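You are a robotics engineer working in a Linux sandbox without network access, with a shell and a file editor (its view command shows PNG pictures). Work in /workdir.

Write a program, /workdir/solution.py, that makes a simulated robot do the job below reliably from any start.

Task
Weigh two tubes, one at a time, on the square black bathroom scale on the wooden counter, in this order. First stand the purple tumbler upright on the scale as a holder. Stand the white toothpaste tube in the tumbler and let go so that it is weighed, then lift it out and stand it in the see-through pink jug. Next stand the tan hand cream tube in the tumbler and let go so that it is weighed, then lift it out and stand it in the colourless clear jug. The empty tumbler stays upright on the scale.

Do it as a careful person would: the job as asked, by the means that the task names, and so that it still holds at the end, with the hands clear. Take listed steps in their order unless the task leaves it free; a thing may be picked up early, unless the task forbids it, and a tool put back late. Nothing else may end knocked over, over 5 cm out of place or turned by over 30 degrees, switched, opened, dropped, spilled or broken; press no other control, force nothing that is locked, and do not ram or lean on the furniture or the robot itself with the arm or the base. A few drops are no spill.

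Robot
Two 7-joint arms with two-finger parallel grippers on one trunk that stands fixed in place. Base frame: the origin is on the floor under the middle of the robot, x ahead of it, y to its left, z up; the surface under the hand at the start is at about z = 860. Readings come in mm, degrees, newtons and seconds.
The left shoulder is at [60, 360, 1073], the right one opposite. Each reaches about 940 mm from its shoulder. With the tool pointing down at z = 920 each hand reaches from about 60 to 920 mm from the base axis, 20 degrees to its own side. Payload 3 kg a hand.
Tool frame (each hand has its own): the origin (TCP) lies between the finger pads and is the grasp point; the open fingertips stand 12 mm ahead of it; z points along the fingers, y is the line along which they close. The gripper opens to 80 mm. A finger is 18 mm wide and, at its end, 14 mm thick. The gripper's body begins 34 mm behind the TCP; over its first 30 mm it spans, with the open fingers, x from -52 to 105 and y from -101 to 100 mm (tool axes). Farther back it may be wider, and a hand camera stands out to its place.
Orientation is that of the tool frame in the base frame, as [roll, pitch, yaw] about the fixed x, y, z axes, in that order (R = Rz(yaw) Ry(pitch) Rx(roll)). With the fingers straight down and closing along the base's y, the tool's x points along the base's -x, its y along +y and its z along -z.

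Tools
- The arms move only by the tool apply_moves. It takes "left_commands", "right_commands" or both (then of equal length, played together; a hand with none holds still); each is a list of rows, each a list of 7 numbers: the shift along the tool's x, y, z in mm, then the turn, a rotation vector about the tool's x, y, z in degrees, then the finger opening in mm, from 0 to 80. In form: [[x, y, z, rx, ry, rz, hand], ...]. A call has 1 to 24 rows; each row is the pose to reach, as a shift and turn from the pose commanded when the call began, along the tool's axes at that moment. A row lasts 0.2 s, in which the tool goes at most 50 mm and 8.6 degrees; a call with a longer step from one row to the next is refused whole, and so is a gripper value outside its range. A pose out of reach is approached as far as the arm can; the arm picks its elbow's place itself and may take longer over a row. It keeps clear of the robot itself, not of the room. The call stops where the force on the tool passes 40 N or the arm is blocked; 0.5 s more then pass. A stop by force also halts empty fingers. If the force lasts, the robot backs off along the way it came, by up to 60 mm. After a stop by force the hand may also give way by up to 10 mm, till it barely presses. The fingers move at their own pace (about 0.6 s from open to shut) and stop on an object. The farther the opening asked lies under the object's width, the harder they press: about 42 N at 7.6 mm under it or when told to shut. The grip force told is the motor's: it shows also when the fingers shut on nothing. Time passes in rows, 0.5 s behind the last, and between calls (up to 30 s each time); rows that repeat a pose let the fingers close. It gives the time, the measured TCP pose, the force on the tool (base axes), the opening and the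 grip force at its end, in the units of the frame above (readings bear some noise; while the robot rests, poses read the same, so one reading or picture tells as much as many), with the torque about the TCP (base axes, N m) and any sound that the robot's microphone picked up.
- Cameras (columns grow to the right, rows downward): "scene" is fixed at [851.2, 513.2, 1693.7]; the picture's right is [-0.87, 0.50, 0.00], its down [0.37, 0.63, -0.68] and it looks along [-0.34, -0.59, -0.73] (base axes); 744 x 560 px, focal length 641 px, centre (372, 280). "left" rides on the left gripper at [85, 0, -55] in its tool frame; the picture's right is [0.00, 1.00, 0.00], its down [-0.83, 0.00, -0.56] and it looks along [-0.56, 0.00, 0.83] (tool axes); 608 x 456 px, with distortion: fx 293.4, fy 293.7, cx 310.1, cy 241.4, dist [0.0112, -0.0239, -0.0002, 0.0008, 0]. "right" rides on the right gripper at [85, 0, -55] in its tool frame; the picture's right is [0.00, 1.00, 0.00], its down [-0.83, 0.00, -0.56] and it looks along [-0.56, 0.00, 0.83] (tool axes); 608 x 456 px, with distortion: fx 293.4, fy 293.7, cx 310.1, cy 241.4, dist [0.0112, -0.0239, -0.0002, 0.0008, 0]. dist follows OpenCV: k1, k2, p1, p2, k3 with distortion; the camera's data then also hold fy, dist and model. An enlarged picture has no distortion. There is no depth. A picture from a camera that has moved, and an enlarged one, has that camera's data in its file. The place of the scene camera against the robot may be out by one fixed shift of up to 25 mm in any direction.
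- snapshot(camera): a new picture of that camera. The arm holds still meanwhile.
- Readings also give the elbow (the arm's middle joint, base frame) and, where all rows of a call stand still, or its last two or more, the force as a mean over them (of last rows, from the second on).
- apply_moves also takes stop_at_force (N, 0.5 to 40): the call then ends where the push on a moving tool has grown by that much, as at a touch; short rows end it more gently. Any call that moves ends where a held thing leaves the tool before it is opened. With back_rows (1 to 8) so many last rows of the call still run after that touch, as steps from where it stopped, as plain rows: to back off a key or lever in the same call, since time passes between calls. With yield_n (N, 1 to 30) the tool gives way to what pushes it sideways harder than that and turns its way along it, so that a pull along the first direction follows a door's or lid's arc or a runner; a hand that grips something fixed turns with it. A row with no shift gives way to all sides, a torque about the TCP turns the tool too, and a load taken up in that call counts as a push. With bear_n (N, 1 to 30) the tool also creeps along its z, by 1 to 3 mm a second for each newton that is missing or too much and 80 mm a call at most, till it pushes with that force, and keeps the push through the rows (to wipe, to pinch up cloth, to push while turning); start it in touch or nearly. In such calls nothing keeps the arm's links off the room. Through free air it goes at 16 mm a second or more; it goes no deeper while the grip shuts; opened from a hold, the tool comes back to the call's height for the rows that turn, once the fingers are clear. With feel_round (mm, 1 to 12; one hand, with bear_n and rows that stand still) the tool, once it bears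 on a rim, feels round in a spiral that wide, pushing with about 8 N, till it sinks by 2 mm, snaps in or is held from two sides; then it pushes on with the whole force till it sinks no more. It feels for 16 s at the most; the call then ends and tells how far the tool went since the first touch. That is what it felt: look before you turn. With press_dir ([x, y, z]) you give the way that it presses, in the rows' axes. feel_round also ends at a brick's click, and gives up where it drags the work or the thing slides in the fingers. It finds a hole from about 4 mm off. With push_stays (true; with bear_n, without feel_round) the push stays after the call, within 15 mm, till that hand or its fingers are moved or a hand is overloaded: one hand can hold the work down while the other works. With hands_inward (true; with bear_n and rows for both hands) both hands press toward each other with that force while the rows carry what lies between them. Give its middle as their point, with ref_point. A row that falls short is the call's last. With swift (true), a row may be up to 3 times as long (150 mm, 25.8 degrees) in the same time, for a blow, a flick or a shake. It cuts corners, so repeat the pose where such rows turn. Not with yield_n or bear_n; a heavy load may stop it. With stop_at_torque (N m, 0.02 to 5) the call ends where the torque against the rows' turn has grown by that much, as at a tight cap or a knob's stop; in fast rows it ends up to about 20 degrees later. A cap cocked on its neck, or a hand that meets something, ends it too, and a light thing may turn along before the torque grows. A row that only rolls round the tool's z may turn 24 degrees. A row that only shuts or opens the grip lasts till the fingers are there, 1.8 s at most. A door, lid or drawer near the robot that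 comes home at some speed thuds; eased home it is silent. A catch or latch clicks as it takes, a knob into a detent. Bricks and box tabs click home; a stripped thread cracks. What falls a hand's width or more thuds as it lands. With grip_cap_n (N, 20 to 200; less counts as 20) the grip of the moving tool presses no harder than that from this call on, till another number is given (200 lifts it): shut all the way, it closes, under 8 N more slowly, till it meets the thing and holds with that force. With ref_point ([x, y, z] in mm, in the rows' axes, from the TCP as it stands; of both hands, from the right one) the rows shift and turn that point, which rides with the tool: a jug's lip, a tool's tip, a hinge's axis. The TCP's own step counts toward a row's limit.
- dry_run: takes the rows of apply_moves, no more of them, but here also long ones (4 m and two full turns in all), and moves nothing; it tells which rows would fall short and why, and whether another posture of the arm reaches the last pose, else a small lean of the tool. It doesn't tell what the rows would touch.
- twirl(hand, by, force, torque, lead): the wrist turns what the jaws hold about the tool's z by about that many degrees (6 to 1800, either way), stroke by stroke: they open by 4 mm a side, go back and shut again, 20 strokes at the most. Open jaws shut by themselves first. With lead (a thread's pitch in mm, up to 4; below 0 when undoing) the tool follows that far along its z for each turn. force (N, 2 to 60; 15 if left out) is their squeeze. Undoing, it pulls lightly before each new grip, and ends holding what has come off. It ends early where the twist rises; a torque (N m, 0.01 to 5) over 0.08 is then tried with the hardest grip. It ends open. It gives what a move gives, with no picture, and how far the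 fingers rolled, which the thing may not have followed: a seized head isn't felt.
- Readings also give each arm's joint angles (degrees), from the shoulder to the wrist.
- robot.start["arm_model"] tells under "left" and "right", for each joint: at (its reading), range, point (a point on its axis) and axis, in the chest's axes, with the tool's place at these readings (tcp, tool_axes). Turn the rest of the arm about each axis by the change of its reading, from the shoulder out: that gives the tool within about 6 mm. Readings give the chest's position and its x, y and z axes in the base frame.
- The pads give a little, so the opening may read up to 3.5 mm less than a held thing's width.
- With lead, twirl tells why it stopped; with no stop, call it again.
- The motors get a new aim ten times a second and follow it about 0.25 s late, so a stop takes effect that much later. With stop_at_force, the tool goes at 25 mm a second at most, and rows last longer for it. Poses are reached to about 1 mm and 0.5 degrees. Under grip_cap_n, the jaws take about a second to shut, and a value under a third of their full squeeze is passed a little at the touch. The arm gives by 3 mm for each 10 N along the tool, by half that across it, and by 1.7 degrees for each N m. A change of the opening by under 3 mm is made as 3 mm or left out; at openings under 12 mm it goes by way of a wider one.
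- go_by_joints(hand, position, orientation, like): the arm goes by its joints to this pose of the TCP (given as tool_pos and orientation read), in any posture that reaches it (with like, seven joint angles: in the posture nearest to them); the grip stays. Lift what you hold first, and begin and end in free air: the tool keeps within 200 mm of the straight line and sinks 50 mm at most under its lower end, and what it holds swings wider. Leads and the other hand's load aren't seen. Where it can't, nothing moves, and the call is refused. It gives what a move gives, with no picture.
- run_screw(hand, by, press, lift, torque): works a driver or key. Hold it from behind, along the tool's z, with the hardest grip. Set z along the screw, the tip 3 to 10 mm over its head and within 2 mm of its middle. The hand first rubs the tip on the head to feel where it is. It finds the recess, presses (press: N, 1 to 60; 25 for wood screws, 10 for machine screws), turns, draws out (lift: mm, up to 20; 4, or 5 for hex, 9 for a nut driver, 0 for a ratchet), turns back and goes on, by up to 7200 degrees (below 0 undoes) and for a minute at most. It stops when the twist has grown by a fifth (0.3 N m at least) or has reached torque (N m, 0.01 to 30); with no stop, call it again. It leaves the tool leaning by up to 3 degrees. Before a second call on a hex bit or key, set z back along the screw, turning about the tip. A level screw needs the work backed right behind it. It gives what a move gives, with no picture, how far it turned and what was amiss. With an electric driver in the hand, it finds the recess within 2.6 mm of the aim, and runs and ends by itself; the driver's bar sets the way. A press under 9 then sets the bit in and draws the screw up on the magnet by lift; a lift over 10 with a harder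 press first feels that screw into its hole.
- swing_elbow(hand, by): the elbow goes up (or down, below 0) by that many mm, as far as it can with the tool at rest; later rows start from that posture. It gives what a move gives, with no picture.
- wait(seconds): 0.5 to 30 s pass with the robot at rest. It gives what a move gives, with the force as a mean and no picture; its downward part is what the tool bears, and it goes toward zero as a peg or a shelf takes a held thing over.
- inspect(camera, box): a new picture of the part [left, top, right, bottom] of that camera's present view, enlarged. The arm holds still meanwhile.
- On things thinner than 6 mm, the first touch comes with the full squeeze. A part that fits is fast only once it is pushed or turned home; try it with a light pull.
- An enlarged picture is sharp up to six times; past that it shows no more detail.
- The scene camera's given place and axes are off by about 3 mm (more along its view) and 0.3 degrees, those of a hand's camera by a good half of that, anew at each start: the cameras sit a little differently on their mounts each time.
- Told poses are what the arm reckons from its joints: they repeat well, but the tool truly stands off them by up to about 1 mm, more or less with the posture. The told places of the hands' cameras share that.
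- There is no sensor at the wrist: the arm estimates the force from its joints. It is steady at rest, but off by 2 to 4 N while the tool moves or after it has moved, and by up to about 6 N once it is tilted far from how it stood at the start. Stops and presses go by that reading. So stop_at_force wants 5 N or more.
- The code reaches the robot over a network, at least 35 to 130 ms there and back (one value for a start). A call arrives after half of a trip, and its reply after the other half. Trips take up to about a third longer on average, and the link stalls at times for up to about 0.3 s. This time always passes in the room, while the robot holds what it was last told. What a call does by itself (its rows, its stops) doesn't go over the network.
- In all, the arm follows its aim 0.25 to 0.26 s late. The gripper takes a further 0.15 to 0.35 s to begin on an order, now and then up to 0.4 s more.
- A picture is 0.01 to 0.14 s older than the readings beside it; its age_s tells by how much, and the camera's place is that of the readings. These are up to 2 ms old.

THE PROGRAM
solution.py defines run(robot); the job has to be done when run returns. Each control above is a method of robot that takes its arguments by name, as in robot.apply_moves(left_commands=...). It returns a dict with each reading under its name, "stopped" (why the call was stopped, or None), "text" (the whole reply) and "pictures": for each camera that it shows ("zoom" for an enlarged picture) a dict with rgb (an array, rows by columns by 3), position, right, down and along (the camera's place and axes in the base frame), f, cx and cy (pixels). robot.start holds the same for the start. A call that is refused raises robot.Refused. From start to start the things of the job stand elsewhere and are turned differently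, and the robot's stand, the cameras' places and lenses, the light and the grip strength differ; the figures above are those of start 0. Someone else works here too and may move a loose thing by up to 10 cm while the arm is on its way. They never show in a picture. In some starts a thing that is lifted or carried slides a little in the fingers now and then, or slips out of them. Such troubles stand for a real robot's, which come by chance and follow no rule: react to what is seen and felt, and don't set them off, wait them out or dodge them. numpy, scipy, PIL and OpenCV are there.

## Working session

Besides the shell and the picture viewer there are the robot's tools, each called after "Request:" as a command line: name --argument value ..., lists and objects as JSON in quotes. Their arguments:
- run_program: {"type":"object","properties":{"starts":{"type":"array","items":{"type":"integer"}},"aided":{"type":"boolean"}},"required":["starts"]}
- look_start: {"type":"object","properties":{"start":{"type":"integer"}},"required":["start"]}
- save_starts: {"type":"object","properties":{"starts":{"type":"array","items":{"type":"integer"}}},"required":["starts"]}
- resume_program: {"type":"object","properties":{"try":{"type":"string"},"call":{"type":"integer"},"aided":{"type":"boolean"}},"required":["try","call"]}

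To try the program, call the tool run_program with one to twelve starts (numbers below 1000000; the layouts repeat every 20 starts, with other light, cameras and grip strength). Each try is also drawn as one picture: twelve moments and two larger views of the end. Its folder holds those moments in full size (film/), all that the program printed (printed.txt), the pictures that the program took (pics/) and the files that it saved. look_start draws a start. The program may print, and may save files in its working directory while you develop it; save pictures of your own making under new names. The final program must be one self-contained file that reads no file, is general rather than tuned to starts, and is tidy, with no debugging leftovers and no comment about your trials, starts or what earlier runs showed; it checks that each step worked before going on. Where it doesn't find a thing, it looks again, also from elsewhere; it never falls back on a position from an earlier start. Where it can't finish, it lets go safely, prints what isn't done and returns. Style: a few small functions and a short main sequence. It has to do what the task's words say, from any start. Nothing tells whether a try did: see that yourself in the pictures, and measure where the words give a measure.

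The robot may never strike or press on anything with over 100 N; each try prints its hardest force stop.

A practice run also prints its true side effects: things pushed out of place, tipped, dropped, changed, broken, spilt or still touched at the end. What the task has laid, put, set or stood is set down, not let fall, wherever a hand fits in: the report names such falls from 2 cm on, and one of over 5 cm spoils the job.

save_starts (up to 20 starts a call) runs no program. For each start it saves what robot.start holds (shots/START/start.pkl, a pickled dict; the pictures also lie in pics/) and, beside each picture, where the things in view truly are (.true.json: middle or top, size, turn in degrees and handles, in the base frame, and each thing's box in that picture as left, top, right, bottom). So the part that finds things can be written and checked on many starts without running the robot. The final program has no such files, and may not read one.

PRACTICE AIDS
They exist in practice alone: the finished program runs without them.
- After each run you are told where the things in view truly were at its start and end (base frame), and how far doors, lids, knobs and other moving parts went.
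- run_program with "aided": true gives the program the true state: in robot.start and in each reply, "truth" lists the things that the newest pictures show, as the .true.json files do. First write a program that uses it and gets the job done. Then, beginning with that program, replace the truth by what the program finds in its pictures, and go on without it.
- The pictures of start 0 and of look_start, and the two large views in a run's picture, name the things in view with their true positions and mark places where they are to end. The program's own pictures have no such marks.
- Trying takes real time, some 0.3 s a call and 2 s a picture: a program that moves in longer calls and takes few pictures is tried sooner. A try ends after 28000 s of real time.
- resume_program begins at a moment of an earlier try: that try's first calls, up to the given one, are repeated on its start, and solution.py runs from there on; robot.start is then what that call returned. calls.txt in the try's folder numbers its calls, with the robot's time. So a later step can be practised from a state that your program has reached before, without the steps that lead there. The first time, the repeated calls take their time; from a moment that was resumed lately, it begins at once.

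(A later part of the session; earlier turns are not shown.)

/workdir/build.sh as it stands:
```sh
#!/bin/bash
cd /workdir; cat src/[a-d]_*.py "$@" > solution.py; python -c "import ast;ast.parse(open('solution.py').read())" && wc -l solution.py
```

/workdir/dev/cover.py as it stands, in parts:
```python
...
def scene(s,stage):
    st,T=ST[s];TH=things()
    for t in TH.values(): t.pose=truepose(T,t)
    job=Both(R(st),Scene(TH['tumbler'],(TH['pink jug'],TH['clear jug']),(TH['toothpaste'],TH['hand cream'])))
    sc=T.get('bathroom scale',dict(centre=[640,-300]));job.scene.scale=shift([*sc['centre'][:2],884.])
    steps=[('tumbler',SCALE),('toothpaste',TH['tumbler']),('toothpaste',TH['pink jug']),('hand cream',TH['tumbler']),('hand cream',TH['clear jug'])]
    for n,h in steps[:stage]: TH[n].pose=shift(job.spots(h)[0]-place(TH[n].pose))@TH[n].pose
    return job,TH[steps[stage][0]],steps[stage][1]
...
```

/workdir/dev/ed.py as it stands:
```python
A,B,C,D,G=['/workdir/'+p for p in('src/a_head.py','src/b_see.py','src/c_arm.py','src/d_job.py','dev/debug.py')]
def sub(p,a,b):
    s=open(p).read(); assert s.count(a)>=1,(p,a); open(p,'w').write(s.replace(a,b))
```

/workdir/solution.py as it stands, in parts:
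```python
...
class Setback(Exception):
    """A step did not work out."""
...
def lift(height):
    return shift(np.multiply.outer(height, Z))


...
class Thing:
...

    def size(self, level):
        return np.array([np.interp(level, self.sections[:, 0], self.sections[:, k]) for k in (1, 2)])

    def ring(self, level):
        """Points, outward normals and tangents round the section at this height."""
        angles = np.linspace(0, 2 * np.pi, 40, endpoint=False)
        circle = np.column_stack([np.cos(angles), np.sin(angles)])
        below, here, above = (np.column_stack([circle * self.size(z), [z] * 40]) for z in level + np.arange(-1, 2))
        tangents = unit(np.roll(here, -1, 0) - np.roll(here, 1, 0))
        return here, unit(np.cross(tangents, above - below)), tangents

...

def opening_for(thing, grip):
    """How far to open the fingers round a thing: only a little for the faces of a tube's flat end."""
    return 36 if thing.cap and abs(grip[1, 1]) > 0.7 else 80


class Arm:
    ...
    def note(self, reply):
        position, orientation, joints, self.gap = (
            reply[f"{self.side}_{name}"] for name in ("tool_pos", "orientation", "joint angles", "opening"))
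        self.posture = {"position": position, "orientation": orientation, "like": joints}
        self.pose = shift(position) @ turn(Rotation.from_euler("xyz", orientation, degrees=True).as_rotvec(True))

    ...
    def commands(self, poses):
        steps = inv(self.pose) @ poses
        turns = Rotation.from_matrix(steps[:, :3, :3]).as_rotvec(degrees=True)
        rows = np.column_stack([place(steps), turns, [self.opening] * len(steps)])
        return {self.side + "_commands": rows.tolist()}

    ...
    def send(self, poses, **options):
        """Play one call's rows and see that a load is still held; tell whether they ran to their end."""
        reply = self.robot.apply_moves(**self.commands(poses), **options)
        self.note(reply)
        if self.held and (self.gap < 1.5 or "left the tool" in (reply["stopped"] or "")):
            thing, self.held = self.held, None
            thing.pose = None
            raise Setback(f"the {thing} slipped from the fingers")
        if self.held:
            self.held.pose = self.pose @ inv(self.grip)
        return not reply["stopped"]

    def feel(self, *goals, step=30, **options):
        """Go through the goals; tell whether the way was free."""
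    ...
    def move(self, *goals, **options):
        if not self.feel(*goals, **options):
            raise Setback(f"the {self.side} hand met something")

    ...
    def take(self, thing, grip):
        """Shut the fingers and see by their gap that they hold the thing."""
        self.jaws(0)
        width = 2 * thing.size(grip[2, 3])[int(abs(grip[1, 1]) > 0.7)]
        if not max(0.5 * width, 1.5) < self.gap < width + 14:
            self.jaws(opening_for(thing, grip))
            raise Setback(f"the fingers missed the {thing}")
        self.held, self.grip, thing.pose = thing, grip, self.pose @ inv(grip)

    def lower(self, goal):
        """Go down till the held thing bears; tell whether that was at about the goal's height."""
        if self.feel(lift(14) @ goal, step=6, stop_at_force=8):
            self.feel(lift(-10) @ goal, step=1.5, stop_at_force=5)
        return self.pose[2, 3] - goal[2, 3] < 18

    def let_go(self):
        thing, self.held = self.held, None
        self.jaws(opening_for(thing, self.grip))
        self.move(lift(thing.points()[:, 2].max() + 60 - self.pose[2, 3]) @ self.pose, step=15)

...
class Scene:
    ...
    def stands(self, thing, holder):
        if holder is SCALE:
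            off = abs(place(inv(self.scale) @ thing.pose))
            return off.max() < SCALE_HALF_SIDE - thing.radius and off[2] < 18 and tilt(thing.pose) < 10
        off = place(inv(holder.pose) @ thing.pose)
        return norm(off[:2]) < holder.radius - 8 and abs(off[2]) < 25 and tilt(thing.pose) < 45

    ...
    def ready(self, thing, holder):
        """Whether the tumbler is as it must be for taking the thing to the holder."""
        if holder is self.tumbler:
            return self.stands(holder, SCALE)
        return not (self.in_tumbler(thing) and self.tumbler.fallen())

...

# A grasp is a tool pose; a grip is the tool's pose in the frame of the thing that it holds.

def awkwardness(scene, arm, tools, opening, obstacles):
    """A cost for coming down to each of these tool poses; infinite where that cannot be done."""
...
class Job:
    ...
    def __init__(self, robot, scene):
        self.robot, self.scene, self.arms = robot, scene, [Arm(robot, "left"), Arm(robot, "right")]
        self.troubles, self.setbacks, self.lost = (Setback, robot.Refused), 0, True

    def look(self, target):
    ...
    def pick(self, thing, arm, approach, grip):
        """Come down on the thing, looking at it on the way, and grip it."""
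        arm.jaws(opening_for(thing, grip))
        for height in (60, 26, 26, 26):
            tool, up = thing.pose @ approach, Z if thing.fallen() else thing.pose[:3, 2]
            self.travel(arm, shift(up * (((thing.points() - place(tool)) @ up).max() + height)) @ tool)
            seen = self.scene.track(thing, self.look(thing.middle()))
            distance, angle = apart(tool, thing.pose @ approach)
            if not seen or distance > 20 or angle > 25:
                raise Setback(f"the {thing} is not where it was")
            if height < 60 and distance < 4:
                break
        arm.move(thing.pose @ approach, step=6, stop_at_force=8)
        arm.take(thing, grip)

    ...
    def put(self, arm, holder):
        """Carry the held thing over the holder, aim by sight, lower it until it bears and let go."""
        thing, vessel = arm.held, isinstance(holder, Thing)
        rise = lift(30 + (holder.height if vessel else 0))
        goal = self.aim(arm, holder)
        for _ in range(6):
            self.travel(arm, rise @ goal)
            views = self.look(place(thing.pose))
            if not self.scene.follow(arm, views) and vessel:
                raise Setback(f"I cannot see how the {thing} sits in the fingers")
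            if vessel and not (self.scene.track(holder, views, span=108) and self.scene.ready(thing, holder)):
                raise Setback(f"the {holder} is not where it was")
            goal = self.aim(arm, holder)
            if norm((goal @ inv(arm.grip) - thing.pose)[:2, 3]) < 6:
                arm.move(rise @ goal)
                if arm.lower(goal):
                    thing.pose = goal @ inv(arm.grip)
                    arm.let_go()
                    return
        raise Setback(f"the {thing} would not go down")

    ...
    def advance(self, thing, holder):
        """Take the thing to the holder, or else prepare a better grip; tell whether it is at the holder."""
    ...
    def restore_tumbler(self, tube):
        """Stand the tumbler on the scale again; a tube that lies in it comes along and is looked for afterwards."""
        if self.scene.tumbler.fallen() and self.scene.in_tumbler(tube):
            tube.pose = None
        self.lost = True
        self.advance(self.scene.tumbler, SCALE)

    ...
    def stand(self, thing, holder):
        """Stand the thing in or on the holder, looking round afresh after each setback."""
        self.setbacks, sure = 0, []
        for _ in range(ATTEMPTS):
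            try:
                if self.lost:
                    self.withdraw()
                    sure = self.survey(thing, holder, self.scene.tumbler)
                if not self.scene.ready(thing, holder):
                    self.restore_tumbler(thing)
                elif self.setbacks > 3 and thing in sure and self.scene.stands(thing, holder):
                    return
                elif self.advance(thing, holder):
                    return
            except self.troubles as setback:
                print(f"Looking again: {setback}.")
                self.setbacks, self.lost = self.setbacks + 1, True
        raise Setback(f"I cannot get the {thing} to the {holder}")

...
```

```bash
cd /workdir/dev; cat > /tmp/e6.py <<'EOF'
from ed import *
sub(B,'''    def ring(self, level):''','''    def level(self, thickness):
        """The height at which a tube's tapering body is so thick."""
        return np.interp(thickness / 2, self.sections[:1:-1, 2], self.sections[:1:-1, 0])

    def ring(self, level):''')
sub(B,'''    def size(self, level):
''','''    def size(self, level):
        """The half width and half depth at this height."""
''')
sub(C,'''def opening_for(thing, grip):
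    """How far to open the fingers round a thing: only a little for the faces of a tube's flat end."""
    return 36 if thing.cap and abs(grip[1, 1]) > 0.7 else 80
''','''def by_faces(thing, grip):
    """Whether this grip (the tool's pose in the thing's frame) is on the faces of a tube's flat end."""
    return bool(thing.cap and abs(grip[1, 1]) > 0.7)


def opening_for(thing, grip):
    return 36 if by_faces(thing, grip) else 80
''')
sub(C,"[int(abs(grip[1, 1]) > 0.7)]","[int(by_faces(thing, grip))]")
sub(C,'''        """Play one call's rows and see that a load is still held; tell whether they ran to their end."""
        reply = self.robot.apply_moves(**self.commands(poses), **options)
        self.note(reply)
        if self.held and (self.gap < 1.5 or "left the tool" in (reply["stopped"] or "")):
            thing, self.held = self.held, None
            thing.pose = None
            raise Setback(f"the {thing} slipped from the fingers")
        if self.held:
            self.held.pose = self.pose @ inv(self.grip)
        return not reply["stopped"]
''','''        """Play one call's rows; tell whether they ran to their end."""
        gap, reply = self.gap, self.robot.apply_moves(**self.commands(poses), **options)
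        self.note(reply)
        if self.held:
            self.mind_load(gap, "left the tool" in (reply["stopped"] or ""))
        return not reply["stopped"]

    def mind_load(self, former_gap, gone):
        """Tell by the fingers' gap whether the load is still held, and how far a tube has slid."""
        thing = self.held
        if gone or self.gap < 1.5:
            self.held = thing.pose = None
            raise Setback(f"the {thing} slipped from the fingers")
        if by_faces(thing, self.grip):
            self.grip = lift(thing.level(self.gap) - thing.level(former_gap)) @ self.grip
        thing.pose = self.pose @ inv(self.grip)
''')
sub(C,"self.feel(lift(-10) @ goal, step=1.5, stop_at_force=5)","self.feel(lift(-18) @ goal, step=1.5, stop_at_force=5)")
sub(D,'''# A grasp is a tool pose; a grip is the tool's pose in the frame of the thing that it holds.

def''','''# A grasp is the tool's pose in the base frame, a grip its pose in the frame of the thing that it holds.


def''')
sub(D,'''        self.troubles, self.setbacks, self.lost = (Setback, robot.Refused), 0, True
''','''        self.troubles, self.setbacks = (Setback, robot.Refused), 0
        self.lost = True  # whether the scene must be surveyed before the next move
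        self.placed = None  # the thing that was last set down, until a hand grips again
''')
sub(D,'''        arm.move(thing.pose @ approach, step=6, stop_at_force=8)
''','''        self.placed = None
        arm.move(thing.pose @ approach, step=6, stop_at_force=8)
''')
sub(D,'''                    thing.pose = goal @ inv(arm.grip)
                    arm.let_go()
''','''                    self.placed, thing.pose = thing, goal @ inv(arm.grip)
                    arm.let_go()
''')
sub(D,'''        """Stand the thing in or on the holder, looking round afresh after each setback."""
''','''        """Stand the thing in or on the holder, surveying after each setback; one that fell there is set down anew."""
''')
sub(D,'''                if not self.scene.ready(thing, holder):
                    self.restore_tumbler(thing)
                elif self.setbacks > 3 and thing in sure and self.scene.stands(thing, holder):
                    return
                elif self.advance(thing, holder):
                    return
''','''                may_stay = thing is self.placed or thing in sure and self.setbacks > 3
                if not self.scene.ready(thing, holder):
                    self.restore_tumbler(thing)
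                elif may_stay and self.scene.stands(thing, holder) or self.advance(thing, holder):
                    return
''')
EOF
PYTHONPATH=. python /tmp/e6.py; cd ..; ./build.sh; awk 'length>120' solution.py; sed -n '/- moving/,/- the scene/p' solution.py
```

```text
984 solution.py
# ---------------------------------------------------------------- moving

DOWN = turn(Y, 180)
LEFT_SHOULDER = np.array([60, 360, 1073])
GENTLE_GRIP = 20  # newtons: the tubes are soft
HIGH = COUNTER + 240  # over everything that is handled
# Posts of the left hand (x, y, z, yaw, lean); those of the right hand mirror them.
PARKED = (430, 500, 1230, -70, 18)
LOOKOUTS = ((430, 140, 1170, 0, 10), (610, 60, 1220, 0, -15), (600, 340, 1200, -30, -10))


def hand_boxes(opening):
    """Boxes (middle, half size) round the fingers, the gripper, its camera and the wrist."""
    side = opening / 2
    return np.array([[(0, side + 7, 0), (9, 7, 12)], [(0, -side - 7, 0), (9, 7, 12)],
                     [(0, side + 13, -24), (11, 13, 12)], [(0, -side - 13, -24), (11, 13, 12)],
                     [(0, 0, -47), (17, 101, 13)], [(0, 0, -85), (30, 101, 26)], [(-41, 0, -71), (11, 17, 22)],
                     [(93, 0, -71), (17, 20, 18)], [(55, 0, -92), (28, 12, 12)], [(0, 0, -190), (60, 60, 80)]])


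def by_faces(thing, grip):
    """Whether this grip (the tool's pose in the thing's frame) is on the faces of a tube's flat end."""
    return bool(thing.cap and abs(grip[1, 1]) > 0.7)


def opening_for(thing, grip):
    return 36 if by_faces(thing, grip) else 80


class Arm:
    """One arm with its gripper and camera."""

    def __init__(self, robot, side):
        self.robot, self.side = robot, side
        self.sign = 1 if side == "left" else -1
        self.shoulder = LEFT_SHOULDER * (1, self.sign, 1)
        self.opening, self.held, self.grip, self.rest = 80, None, None, None
        self.note(robot.start)
        self.lens, self.wood = View(robot.start["pictures"][side], wood=0), None
        self.mount = self.lens.camera @ self.pose

    def note(self, reply):
        position, orientation, joints, self.gap = (
            reply[f"{self.side}_{name}"] for name in ("tool_pos", "orientation", "joint angles", "opening"))
        self.posture = {"position": position, "orientation": orientation, "like": joints}
        self.pose = shift(position) @ turn(Rotation.from_euler("xyz", orientation, degrees=True).as_rotvec(True))

    def angles(self, poses):
        """Yaw, pitch and roll from fingers down, and how far the yaw is from the wrist's middle."""
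        angles = Rotation.from_matrix((poses @ DOWN)[..., :3, :3]).as_euler("ZYX", degrees=True)
        middle = heading(place(poses) - self.shoulder) - 45 * self.sign
        twist = (angles[..., 0] - middle + 180) % 360 - 180
        angles[..., 0] = middle + twist
        return angles, abs(twist)

    def strain(self, poses):
        """A cost that grows toward the ends of the arm's reach and of the wrist's turn."""
        along = poses[:, :3, 2]
        back = self.shoulder - place(poses) + 210 * along
        across = unit(back - along * (back * along).sum(1, keepdims=True))
        slack = np.minimum(702 - norm(back - 88 * across, axis=1), 2 * (160 - self.angles(poses)[1]))
        return np.where(slack > 0, np.maximum(80 - slack, 0) ** 2 / 200, np.inf)

    def path(self, goals, step, degrees):
        """Poses from here through the goals, the wrist turning within its range."""
        stops = [np.append(place(pose), self.angles(pose)[0]) for pose in (self.pose, *goals)]
        rows = []
        for start, end in zip(stops, stops[1:]):
            count = int(max(norm((end - start)[:3]) / step, abs(end - start)[3:].sum() / degrees)) + 1
            rows.extend(np.linspace(start, end, count + 1)[1:])
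        rows = np.array(rows)
        return shift(rows[:, :3]) @ turn(Rotation.from_euler("ZYX", rows[:, 3:], degrees=True).as_rotvec(True)) @ DOWN

    def commands(self, poses):
        steps = inv(self.pose) @ poses
        turns = Rotation.from_matrix(steps[:, :3, :3]).as_rotvec(degrees=True)
        rows = np.column_stack([place(steps), turns, [self.opening] * len(steps)])
        return {self.side + "_commands": rows.tolist()}

    def reaches(self, *goals):
        try:
            return "short" not in self.robot.dry_run(**self.commands(self.path(goals, 400, 60)))["text"]
        except self.robot.Refused:
            return False

    def send(self, poses, **options):
        """Play one call's rows; tell whether they ran to their end."""
        gap, reply = self.gap, self.robot.apply_moves(**self.commands(poses), **options)
        self.note(reply)
        if self.held:
            self.mind_load(gap, "left the tool" in (reply["stopped"] or ""))
        return not reply["stopped"]

    def mind_load(self, former_gap, gone):
        """Tell by the fingers' gap whether the load is still held, and how far a tube has slid."""
        thing = self.held
        if gone or self.gap < 1.5:
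            self.held = thing.pose = None
            raise Setback(f"the {thing} slipped from the fingers")
        if by_faces(thing, self.grip):
            self.grip = lift(thing.level(self.gap) - thing.level(former_gap)) @ self.grip
        thing.pose = self.pose @ inv(self.grip)

    def feel(self, *goals, step=30, **options):
        """Go through the goals; tell whether the way was free."""
        poses = self.path(goals, step, 6)
        for part in np.array_split(poses, (len(poses) + 23) // 24):
            if not self.send(part, **options):
                return False
            if np.any(np.array(apart(self.pose, part[-1])) > (12, 3)):
                raise Setback(f"the {self.side} arm cannot reach that far")
        return True

    def move(self, *goals, **options):
        if not self.feel(*goals, **options):
            raise Setback(f"the {self.side} hand met something")

    def jaws(self, opening):
        self.opening = opening
        self.send(np.array([self.pose] * 2), grip_cap_n=GENTLE_GRIP)

    def take(self, thing, grip):
        """Shut the fingers and see by their gap that they hold the thing."""
        self.jaws(0)
        width = 2 * thing.size(grip[2, 3])[int(by_faces(thing, grip))]
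        if not max(0.5 * width, 1.5) < self.gap < width + 14:
            self.jaws(opening_for(thing, grip))
            raise Setback(f"the fingers missed the {thing}")
        self.held, self.grip, thing.pose = thing, grip, self.pose @ inv(grip)

    def lower(self, goal):
        """Go down till the held thing bears; tell whether that was at about the goal's height."""
        if self.feel(lift(14) @ goal, step=6, stop_at_force=8):
            self.feel(lift(-18) @ goal, step=1.5, stop_at_force=5)
        return self.pose[2, 3] - goal[2, 3] < 18

    def let_go(self):
        thing, self.held = self.held, None
        self.jaws(opening_for(thing, self.grip))
        self.move(lift(thing.points()[:, 2].max() + 60 - self.pose[2, 3]) @ self.pose, step=15)

    def parts(self):
        return [carry(self.pose, box) for box in corners(hand_boxes(self.gap))]

    def look(self, hands, target=None):
        """A view from the hand's camera, enlarged round the target if that is far off and in sight."""
        if target is not None:
            seen = carry(self.mount @ inv(self.pose), target[None])[0]
            middle, size = self.lens.pixels(seen), np.array(self.lens.depth.shape[::-1])
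            if seen[2] > 300 and np.all((middle > 0) & (middle < size)):
                half = size * 100 / seen[2]
                box = np.int32([*np.maximum(middle - half, 0), *np.minimum(middle + half, size)])
                reply = self.robot.inspect(camera=self.side, box=box.tolist())
                return View(reply["pictures"]["zoom"], hands, self.wood)
        view = View(self.robot.snapshot(camera=self.side)["pictures"][self.side], hands, self.wood)
        self.wood = view.wood
        return view

    def go_to(self, post):
        """Go to a post, high over everything."""
        x, y, z, yaw, lean = post
        goal = shift([x, y * self.sign, z]) @ turn(Z, yaw * self.sign) @ turn(Y, 180 - lean)
        if self.pose[2, 3] < HIGH:
            with suppress(Setback):
                self.move(lift(HIGH + 10 - self.pose[2, 3]) @ self.pose, step=40)
        if apart(self.pose, goal)[0] > 5:
            self.move(goal, step=40)

    def park(self):
        """Go out of the way, and unwind the joints into the posture that they first had there."""
        with suppress(Setback):
            self.go_to(PARKED)
        self.rest = self.rest or self.posture
        if self.pose[2, 3] > HIGH and abs(np.subtract(self.posture["like"], self.rest["like"])).max() > 30:
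            with suppress(self.robot.Refused):
                self.note(self.robot.go_by_joints(hand=self.side, **self.rest))
        self.go_to(PARKED)


# ---------------------------------------------------------------- the scene
```

```bash
cd /workdir; ./build.sh dev/debug.py
```

```text
1069 solution.py
```

Request:
run_program --starts '[240,241,242,243,244,245,246,247]' --aided true

```text
start 240: the program ran to its end; ended at 335 s after 177 calls; force stops 0; side effects: none; picture: runs/021_start240/film.png
truly, at the start (base frame, mm): tumbler middle [481.0, -139.0, 912.0], turned 87.0 degrees; bathroom scale pan top [572.0, -350.0, 884.0], turned 90.0 degrees; toothpaste tube middle [541.0, 99.0, 935.0], turned 109.0 degrees; water mug middle [700.0, -72.0, 917.0], turned 90.0 degrees; hand cream tube middle [512.0, 193.0, 922.0], turned 164.0 degrees; water mug middle [697.0, 202.0, 917.0], turned 89.0 degrees; dehumidifier switch middle [892.0, -315.0, 1128.0], turned to -0.0 degrees (shut 0.0, open 24.0); bathroom scale middle [590.0, -350.0, 872.0], turned 90.0 degrees; dehumidifier middle [970.0, -250.0, 1012.0], turned -90.0 degrees; polishing pad middle [795.0, -300.0, 875.0]; shoe dryer timer middle [850.0, -40.0, 958.0], turned to 0.0 degrees (shut 0.0, open 180.0); label printer print button middle [600.0, 388.0, 901.0], slid to -0.0 (shut 0.0, open 2.0); label printer switch middle [599.0, 435.0, 903.0], turned to 0.0 degrees (shut 0.0, open 24.0); open beeswax tin middle [780.0, -430.0, 871.0], turned -90.0 degrees; label printer tape lid middle [676.0, 410.0, 905.0], turned to -0.0 degrees (shut 0.0, open 100.0); label printer middle [640.0, 410.0, 880.0], turned -90.0 degrees
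truly, at the end (base frame, mm): tumbler middle [539.0, -274.0, 936.0], turned 87.0 degrees; bathroom scale pan top [572.0, -350.0, 884.0], turned 90.0 degrees; toothpaste tube middle [701.0, -90.0, 939.0], turned -180.0 degrees; water mug middle [700.0, -72.0, 917.0], turned 90.0 degrees; hand cream tube middle [693.0, 184.0, 926.0], turned 133.0 degrees; water mug middle [697.0, 202.0, 917.0], turned 89.0 degrees; label printer switch middle [599.0, 435.0, 903.0], turned to 0.0 degrees (shut 0.0, open 24.0); label printer print button middle [600.0, 388.0, 901.0], slid to -0.0 (shut 0.0, open 2.0); carbon monoxide alarm test button middle [610.0, 622.0, 891.0], slid to -0.0 (shut 0.0, open 2.0); label printer middle [640.0, 410.0, 880.0], turned -90.0 degrees; label printer tape lid middle [676.0, 410.0, 905.0], turned to -0.0 degrees (shut 0.0, open 100.0); bathroom scale middle [590.0, -350.0, 872.0], turned 90.0 degrees; carbon monoxide alarm middle [639.0, 630.0, 875.0], turned -90.0 degrees; carbon monoxide alarm battery lid middle [668.0, 630.0, 888.0], turned to -0.0 degrees (shut 0.0, open 120.0)
truly, parts that move: dehumidifier switch turns from 0 (shut) to 24 (open) degrees: -0 at the start, -0 to -0 on the way, -0 at the end; shoe dryer timer turns from 0 (shut) to 180 (open) degrees: 0 at the start, 0 to 0 on the way, 0 at the end; label printer print button slides from 0 (shut) to 2 (open) mm: -0 at the start, -0 to -0 on the way, -0 at the end; label printer switch turns from 0 (shut) to 24 (open) degrees: 0 at the start, 0 to 0 on the way, 0 at the end; label printer tape lid turns from 0 (shut) to 100 (open) degrees: -0 at the start, -0 to -0 on the way, -0 at the end; carbon monoxide alarm test button slides from 0 (shut) to 2 (open) mm: -0 at the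 start, -0 to -0 on the way, -0 at the end; carbon monoxide alarm battery lid turns from 0 (shut) to 120 (open) degrees: -0 at the start, -0 to -0 on the way, -0 at the end; labels drawer slides from 0 (shut) to 465 (open) mm: 0 at the start, 0 to 0 on the way, 0 at the end
Looking again: the hand cream slipped from the fingers.
Done.

start 241: the program ran to its end; ended at 266 s after 153 calls; force stops 0; side effects: none; picture: runs/021_start241/film.png
truly, at the start (base frame, mm): tumbler middle [655.0, -91.0, 912.0], turned -80.0 degrees; bathroom scale pan top [672.0, -300.0, 884.0], turned 90.0 degrees; toothpaste tube middle [670.0, 108.0, 935.0], turned -101.0 degrees; water mug middle [800.0, -22.0, 917.0], turned 90.0 degrees; hand cream tube middle [587.0, 187.0, 922.0], turned -47.0 degrees; water mug middle [724.0, 257.0, 917.0], turned 90.0 degrees; dehumidifier switch middle [992.0, -265.0, 1128.0], turned to -0.0 degrees (shut 0.0, open 24.0); bathroom scale middle [690.0, -300.0, 872.0], turned 90.0 degrees; polishing pad middle [895.0, -250.0, 875.0]; label printer print button middle [700.0, 438.0, 901.0], slid to -0.0 (shut 0.0, open 2.0); open beeswax tin middle [880.0, -380.0, 871.0], turned -90.0 degrees
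truly, at the end (base frame, mm): tumbler middle [606.0, -215.0, 936.0], turned -80.0 degrees; bathroom scale pan top [672.0, -300.0, 884.0], turned 90.0 degrees; toothpaste tube middle [799.0, -41.0, 939.0], turned -142.0 degrees; water mug middle [800.0, -22.0, 917.0], turned 90.0 degrees; hand cream tube middle [720.0, 239.0, 926.0], turned -46.0 degrees; water mug middle [724.0, 257.0, 917.0], turned 90.0 degrees; label printer switch middle [700.0, 485.0, 903.0], turned to 0.0 degrees (shut 0.0, open 24.0); label printer print button middle [700.0, 438.0, 901.0], slid to -0.0 (shut 0.0, open 2.0)
truly, parts that move: dehumidifier switch turns from 0 (shut) to 24 (open) degrees: -0 at the start, -0 to -0 on the way, -0 at the end; label printer print button slides from 0 (shut) to 2 (open) mm: -0 at the start, -0 to -0 on the way, -0 at the end; label printer switch turns from 0 (shut) to 24 (open) degrees: 0 at the start, 0 to 0 on the way, 0 at the end; shoe dryer timer turns from 0 (shut) to 180 (open) degrees: 0 at the start, 0 to 0 on the way, 0 at the end; labels drawer slides from 0 (shut) to 465 (open) mm: 0 at the start, 0 to 0 on the way, 0 at the end; label printer tape lid turns from 0 (shut) to 100 (open) degrees: -0 at the start, -0 to -0 on the way, -0 at the end; carbon monoxide alarm test button slides from 0 (shut) to 2 (open) mm: -0 at the start, -0 to -0 on the way, -0 at the end; sewing drawer slides from 0 (shut) to 465 (open) mm: 0 at the start, 0 to 0 on the way, 0 at the end
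Done.

start 242: the program ran to its end; ended at 281 s after 156 calls; force stops 0; side effects: none; picture: runs/021_start242/film.png
truly, at the start (base frame, mm): tumbler middle [598.0, -39.0, 912.0], turned 12.0 degrees; bathroom scale pan top [622.0, -300.0, 884.0], turned 90.0 degrees; toothpaste tube middle [520.0, 80.0, 935.0], turned -123.0 degrees; water mug middle [750.0, -22.0, 917.0], turned 90.0 degrees; hand cream tube middle [583.0, 214.0, 922.0], turned -116.0 degrees; water mug middle [710.0, 204.0, 917.0], turned -116.0 degrees; bathroom scale middle [640.0, -300.0, 872.0], turned 90.0 degrees; dehumidifier switch middle [942.0, -265.0, 1128.0], turned to -0.0 degrees (shut 0.0, open 24.0); shoe dryer timer middle [900.0, 10.0, 958.0], turned to 0.0 degrees (shut 0.0, open 180.0); polishing pad middle [845.0, -250.0, 875.0]; label printer print button middle [650.0, 438.0, 901.0], slid to -0.0 (shut 0.0, open 2.0)
truly, at the end (base frame, mm): tumbler middle [582.0, -238.0, 936.0], turned 12.0 degrees; bathroom scale pan top [622.0, -300.0, 884.0], turned 90.0 degrees; toothpaste tube middle [746.0, -42.0, 939.0], turned -136.0 degrees; water mug middle [750.0, -22.0, 917.0], turned 90.0 degrees; hand cream tube middle [717.0, 224.0, 926.0], turned -46.0 degrees; water mug middle [710.0, 204.0, 917.0], turned -116.0 degrees; label printer switch middle [650.0, 485.0, 903.0], turned to 0.0 degrees (shut 0.0, open 24.0); label printer print button middle [650.0, 438.0, 901.0], slid to -0.0 (shut 0.0, open 2.0); label printer middle [690.0, 460.0, 880.0], turned -90.0 degrees; label printer tape lid middle [726.0, 460.0, 905.0], turned to -0.0 degrees (shut 0.0, open 100.0); carbon monoxide alarm test button middle [660.0, 672.0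, 891.0], slid to -0.0 (shut 0.0, open 2.0)
truly, parts that move: dehumidifier switch turns from 0 (shut) to 24 (open) degrees: -0 at the start, -0 to -0 on the way, -0 at the end; shoe dryer timer turns from 0 (shut) to 180 (open) degrees: 0 at the start, 0 to 0 on the way, 0 at the end; label printer print button slides from 0 (shut) to 2 (open) mm: -0 at the start, -0 to -0 on the way, -0 at the end; label printer switch turns from 0 (shut) to 24 (open) degrees: 0 at the start, 0 to 0 on the way, 0 at the end; label printer tape lid turns from 0 (shut) to 100 (open) degrees: -0 at the start, -0 to -0 on the way, -0 at the end; carbon monoxide alarm test button slides from 0 (shut) to 2 (open) mm: -0 at the start, -0 to -0 on the way, -0 at the end; labels drawer slides from 0 (shut) to 465 (open) mm: 0 at the start, 0 to 0 on the way, 0 at the end
Done.

start 243: the program ran to its end; ended at 342 s after 193 calls; force stops 0; side effects: none; picture: runs/021_start243/film.png
truly, at the start (base frame, mm): tumbler middle [546.0, -27.0, 912.0], turned 86.0 degrees; bathroom scale pan top [622.0, -250.0, 884.0], turned 90.0 degrees; toothpaste tube middle [537.0, 117.0, 935.0], turned -92.0 degrees; water mug middle [750.0, 28.0, 917.0], turned 90.0 degrees; hand cream tube middle [529.0, 263.0, 922.0], turned 5.0 degrees; water mug middle [699.0, 201.0, 917.0], turned -90.0 degrees; bathroom scale middle [640.0, -250.0, 872.0], turned 90.0 degrees
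truly, at the end (base frame, mm): tumbler middle [606.0, -212.0, 936.0], turned 75.0 degrees; bathroom scale pan top [622.0, -250.0, 884.0], turned 90.0 degrees; toothpaste tube middle [750.0, 13.0, 939.0], turned -33.0 degrees; water mug middle [750.0, 28.0, 917.0], turned 90.0 degrees; hand cream tube middle [698.0, 223.0, 926.0], turned -66.0 degrees; water mug middle [699.0, 201.0, 917.0], turned -90.0 degrees; label printer switch middle [650.0, 535.0, 903.0], turned to 0.0 degrees (shut 0.0, open 24.0); label printer print button middle [650.0, 488.0, 901.0], slid to -0.0 (shut 0.0, open 2.0); label printer middle [690.0, 510.0, 880.0], turned -90.0 degrees; label printer tape lid middle [726.0, 510.0, 905.0], turned to -0.0 degrees (shut 0.0, open 100.0)
truly, parts that move: label printer switch turns from 0 (shut) to 24 (open) degrees: 0 at the start, 0 to 0 on the way, 0 at the end; label printer print button slides from 0 (shut) to 2 (open) mm: -0 at the start, -0 to -0 on the way, -0 at the end; label printer tape lid turns from 0 (shut) to 100 (open) degrees: -0 at the start, -0 to -0 on the way, -0 at the end; shoe dryer timer turns from 0 (shut) to 180 (open) degrees: 0 at the start, 0 to 0 on the way, 0 at the end; labels drawer slides from 0 (shut) to 465 (open) mm: 0 at the start, 0 to 0 on the way, 0 at the end; dehumidifier switch turns from 0 (shut) to 24 (open) degrees: -0 at the start, -0 to -0 on the way, -0 at the end
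Looking again: the tumbler is not where it was.
Done.

start 244: the program ran to its end; ended at 321 s after 178 calls; force stops 0; side effects: none; picture: runs/021_start244/film.png
truly, at the start (base frame, mm): tumbler middle [595.0, -97.0, 912.0], turned 168.0 degrees; bathroom scale pan top [672.0, -300.0, 884.0], turned 90.0 degrees; toothpaste tube middle [585.0, 53.0, 935.0], turned 44.0 degrees; water mug middle [800.0, -22.0, 917.0], turned 90.0 degrees; hand cream tube middle [574.0, 137.0, 922.0], turned -165.0 degrees; water mug middle [747.0, 189.0, 917.0], turned 80.0 degrees; bathroom scale middle [690.0, -300.0, 872.0], turned 90.0 degrees; label printer print button middle [700.0, 438.0, 901.0], slid to -0.0 (shut 0.0, open 2.0); label printer switch middle [699.0, 485.0, 903.0], turned to 0.0 degrees (shut 0.0, open 24.0); label printer tape lid middle [776.0, 460.0, 905.0], turned to -0.0 degrees (shut 0.0, open 100.0)
truly, at the end (base frame, mm): tumbler middle [614.0, -215.0, 936.0], turned 168.0 degrees; bathroom scale pan top [672.0, -300.0, 884.0], turned 90.0 degrees; toothpaste tube middle [801.0, -40.0, 939.0], turned 32.0 degrees; water mug middle [800.0, -22.0, 917.0], turned 90.0 degrees; hand cream tube middle [745.0, 174.0, 926.0], turned 133.0 degrees; water mug middle [747.0, 189.0, 917.0], turned 80.0 degrees; label printer switch middle [699.0, 485.0, 903.0], turned to 0.0 degrees (shut 0.0, open 24.0); label printer print button middle [700.0, 438.0, 901.0], slid to -0.0 (shut 0.0, open 2.0)
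truly, parts that move: label printer print button slides from 0 (shut) to 2 (open) mm: -0 at the start, -0 to -0 on the way, -0 at the end; label printer switch turns from 0 (shut) to 24 (open) degrees: 0 at the start, 0 to 0 on the way, 0 at the end; label printer tape lid turns from 0 (shut) to 100 (open) degrees: -0 at the start, -0 to -0 on the way, -0 at the end; shoe dryer timer turns from 0 (shut) to 180 (open) degrees: 0 at the start, 0 to 0 on the way, 0 at the end; dehumidifier switch turns from 0 (shut) to 24 (open) degrees: -0 at the start, -0 to -0 on the way, -0 at the end; labels drawer slides from 0 (shut) to 465 (open) mm: 0 at the start, 0 to 0 on the way, 0 at the end
Looking again: the toothpaste slipped from the fingers.
Done.

start 245: the program ran to its end; ended at 279 s after 151 calls; force stops 0; side effects: none; picture: runs/021_start245/film.png
truly, at the start (base frame, mm): tumbler middle [595.0, -91.0, 912.0], turned 50.0 degrees; bathroom scale pan top [672.0, -350.0, 884.0], turned 90.0 degrees; toothpaste tube middle [628.0, 112.0, 935.0], turned -14.0 degrees; water mug middle [800.0, -72.0, 917.0], turned 90.0 degrees; hand cream tube middle [607.0, 215.0, 922.0], turned -153.0 degrees; water mug middle [765.0, 129.0, 917.0], turned -52.0 degrees; bathroom scale middle [690.0, -350.0, 872.0], turned 90.0 degrees; dehumidifier switch middle [992.0, -315.0, 1128.0], turned to -0.0 degrees (shut 0.0, open 24.0); label printer print button middle [700.0, 388.0, 901.0], slid to -0.0 (shut 0.0, open 2.0)
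truly, at the end (base frame, mm): tumbler middle [614.0, -261.0, 936.0], turned 51.0 degrees; bathroom scale pan top [672.0, -350.0, 884.0], turned 90.0 degrees; toothpaste tube middle [801.0, -93.0, 939.0], turned 5.0 degrees; water mug middle [800.0, -72.0, 917.0], turned 90.0 degrees; hand cream tube middle [756.0, 145.0, 926.0], turned 138.0 degrees; water mug middle [765.0, 129.0, 917.0], turned -52.0 degrees; label printer switch middle [699.0, 435.0, 903.0], turned to 0.0 degrees (shut 0.0, open 24.0); label printer print button middle [700.0, 388.0, 901.0], slid to -0.0 (shut 0.0, open 2.0)
truly, parts that move: dehumidifier switch turns from 0 (shut) to 24 (open) degrees: -0 at the start, -0 to -0 on the way, -0 at the end; label printer print button slides from 0 (shut) to 2 (open) mm: -0 at the start, -0 to -0 on the way, -0 at the end; label printer switch turns from 0 (shut) to 24 (open) degrees: 0 at the start, 0 to 0 on the way, 0 at the end; shoe dryer timer turns from 0 (shut) to 180 (open) degrees: 0 at the start, 0 to 0 on the way, 0 at the end; labels drawer slides from 0 (shut) to 465 (open) mm: 0 at the start, 0 to 0 on the way, 0 at the end; label printer tape lid turns from 0 (shut) to 100 (open) degrees: -0 at the start, -0 to -0 on the way, -0 at the end; carbon monoxide alarm test button slides from 0 (shut) to 2 (open) mm: -0 at the start, -0 to -0 on the way, -0 at the end
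Done.

start 246: the program ran to its end; ended at 297 s after 159 calls; force stops 0; side effects: none; picture: runs/021_start246/film.png
truly, at the start (base frame, mm): tumbler middle [575.0, -66.0, 912.0], turned -120.0 degrees; bathroom scale pan top [672.0, -300.0, 884.0], turned 90.0 degrees; toothpaste tube middle [601.0, 59.0, 935.0], turned -115.0 degrees; water mug middle [772.0, 9.0, 917.0], turned -83.0 degrees; hand cream tube middle [598.0, 152.0, 922.0], turned 63.0 degrees; water mug middle [786.0, 236.0, 917.0], turned 91.0 degrees; label printer print button middle [700.0, 438.0, 901.0], slid to -0.0 (shut 0.0, open 2.0); label printer switch middle [700.0, 485.0, 903.0], turned to 0.0 degrees (shut 0.0, open 24.0); label printer tape lid middle [776.0, 460.0, 905.0], turned to -0.0 degrees (shut 0.0, open 100.0); label printer middle [740.0, 460.0, 880.0], turned -90.0 degrees
truly, at the end (base frame, mm): tumbler middle [610.0, -209.0, 936.0], turned -120.0 degrees; bathroom scale pan top [672.0, -300.0, 884.0], turned 90.0 degrees; toothpaste tube middle [768.0, 33.0, 939.0], turned -36.0 degrees; water mug middle [772.0, 9.0, 917.0], turned -83.0 degrees; hand cream tube middle [784.0, 218.0, 926.0], turned 133.0 degrees; water mug middle [786.0, 236.0, 917.0], turned 91.0 degrees; label printer switch middle [700.0, 485.0, 903.0], turned to 0.0 degrees (shut 0.0, open 24.0); label printer print button middle [700.0, 438.0, 901.0], slid to -0.0 (shut 0.0, open 2.0)
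truly, parts that move: label printer print button slides from 0 (shut) to 2 (open) mm: -0 at the start, -0 to -0 on the way, -0 at the end; label printer switch turns from 0 (shut) to 24 (open) degrees: 0 at the start, 0 to 0 on the way, 0 at the end; label printer tape lid turns from 0 (shut) to 100 (open) degrees: -0 at the start, -0 to -0 on the way, -0 at the end; shoe dryer timer turns from 0 (shut) to 180 (open) degrees: 0 at the start, 0 to 0 on the way, 0 at the end; labels drawer slides from 0 (shut) to 465 (open) mm: 0 at the start, 0 to 0 on the way, 0 at the end; dehumidifier switch turns from 0 (shut) to 24 (open) degrees: -0 at the start, -0 to -0 on the way, -0 at the end
Done.

start 247: the program ran to its end; ended at 268 s after 150 calls; force stops 0; side effects: none; picture: runs/021_start247/film.png
truly, at the start (base frame, mm): tumbler middle [577.0, -138.0, 912.0], turned -18.0 degrees; bathroom scale pan top [622.0, -350.0, 884.0], turned 90.0 degrees; toothpaste tube middle [610.0, -41.0, 935.0], turned 4.0 degrees; water mug middle [750.0, -72.0, 917.0], turned 90.0 degrees; hand cream tube middle [540.0, 79.0, 922.0], turned 46.0 degrees; water mug middle [701.0, 109.0, 917.0], turned 149.0 degrees; dehumidifier switch middle [942.0, -315.0, 1128.0], turned to -0.0 degrees (shut 0.0, open 24.0); bathroom scale middle [640.0, -350.0, 872.0], turned 90.0 degrees
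truly, at the end (base frame, mm): tumbler middle [562.0, -255.0, 936.0], turned -18.0 degrees; bathroom scale pan top [622.0, -350.0, 884.0], turned 90.0 degrees; toothpaste tube middle [752.0, -92.0, 939.0], turned -14.0 degrees; water mug middle [750.0, -72.0, 917.0], turned 90.0 degrees; hand cream tube middle [713.0, 100.0, 926.0], turned 128.0 degrees; water mug middle [701.0, 109.0, 917.0], turned 149.0 degrees; label printer switch middle [649.0, 435.0, 903.0], turned to 0.0 degrees (shut 0.0, open 24.0); label printer print button middle [650.0, 388.0, 901.0], slid to -0.0 (shut 0.0, open 2.0); carbon monoxide alarm test button middle [660.0, 622.0, 891.0], slid to -0.0 (shut 0.0, open 2.0); bathroom scale middle [640.0, -350.0, 872.0], turned 90.0 degrees; label printer middle [690.0, 410.0, 880.0], turned -90.0 degrees; label printer tape lid middle [726.0, 410.0, 905.0], turned to -0.0 degrees (shut 0.0, open 100.0)
truly, parts that move: dehumidifier switch turns from 0 (shut) to 24 (open) degrees: -0 at the start, -0 to -0 on the way, -0 at the end; label printer switch turns from 0 (shut) to 24 (open) degrees: 0 at the start, 0 to 0 on the way, 0 at the end; label printer print button slides from 0 (shut) to 2 (open) mm: -0 at the start, -0 to -0 on the way, -0 at the end; carbon monoxide alarm test button slides from 0 (shut) to 2 (open) mm: -0 at the start, -0 to -0 on the way, -0 at the end; label printer tape lid turns from 0 (shut) to 100 (open) degrees: -0 at the start, -0 to -0 on the way, -0 at the end; shoe dryer timer turns from 0 (shut) to 180 (open) degrees: 0 at the start, 0 to 0 on the way, 0 at the end; labels drawer slides from 0 (shut) to 465 (open) mm: 0 at the start, 0 to 0 on the way, 0 at the end
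Done.
```

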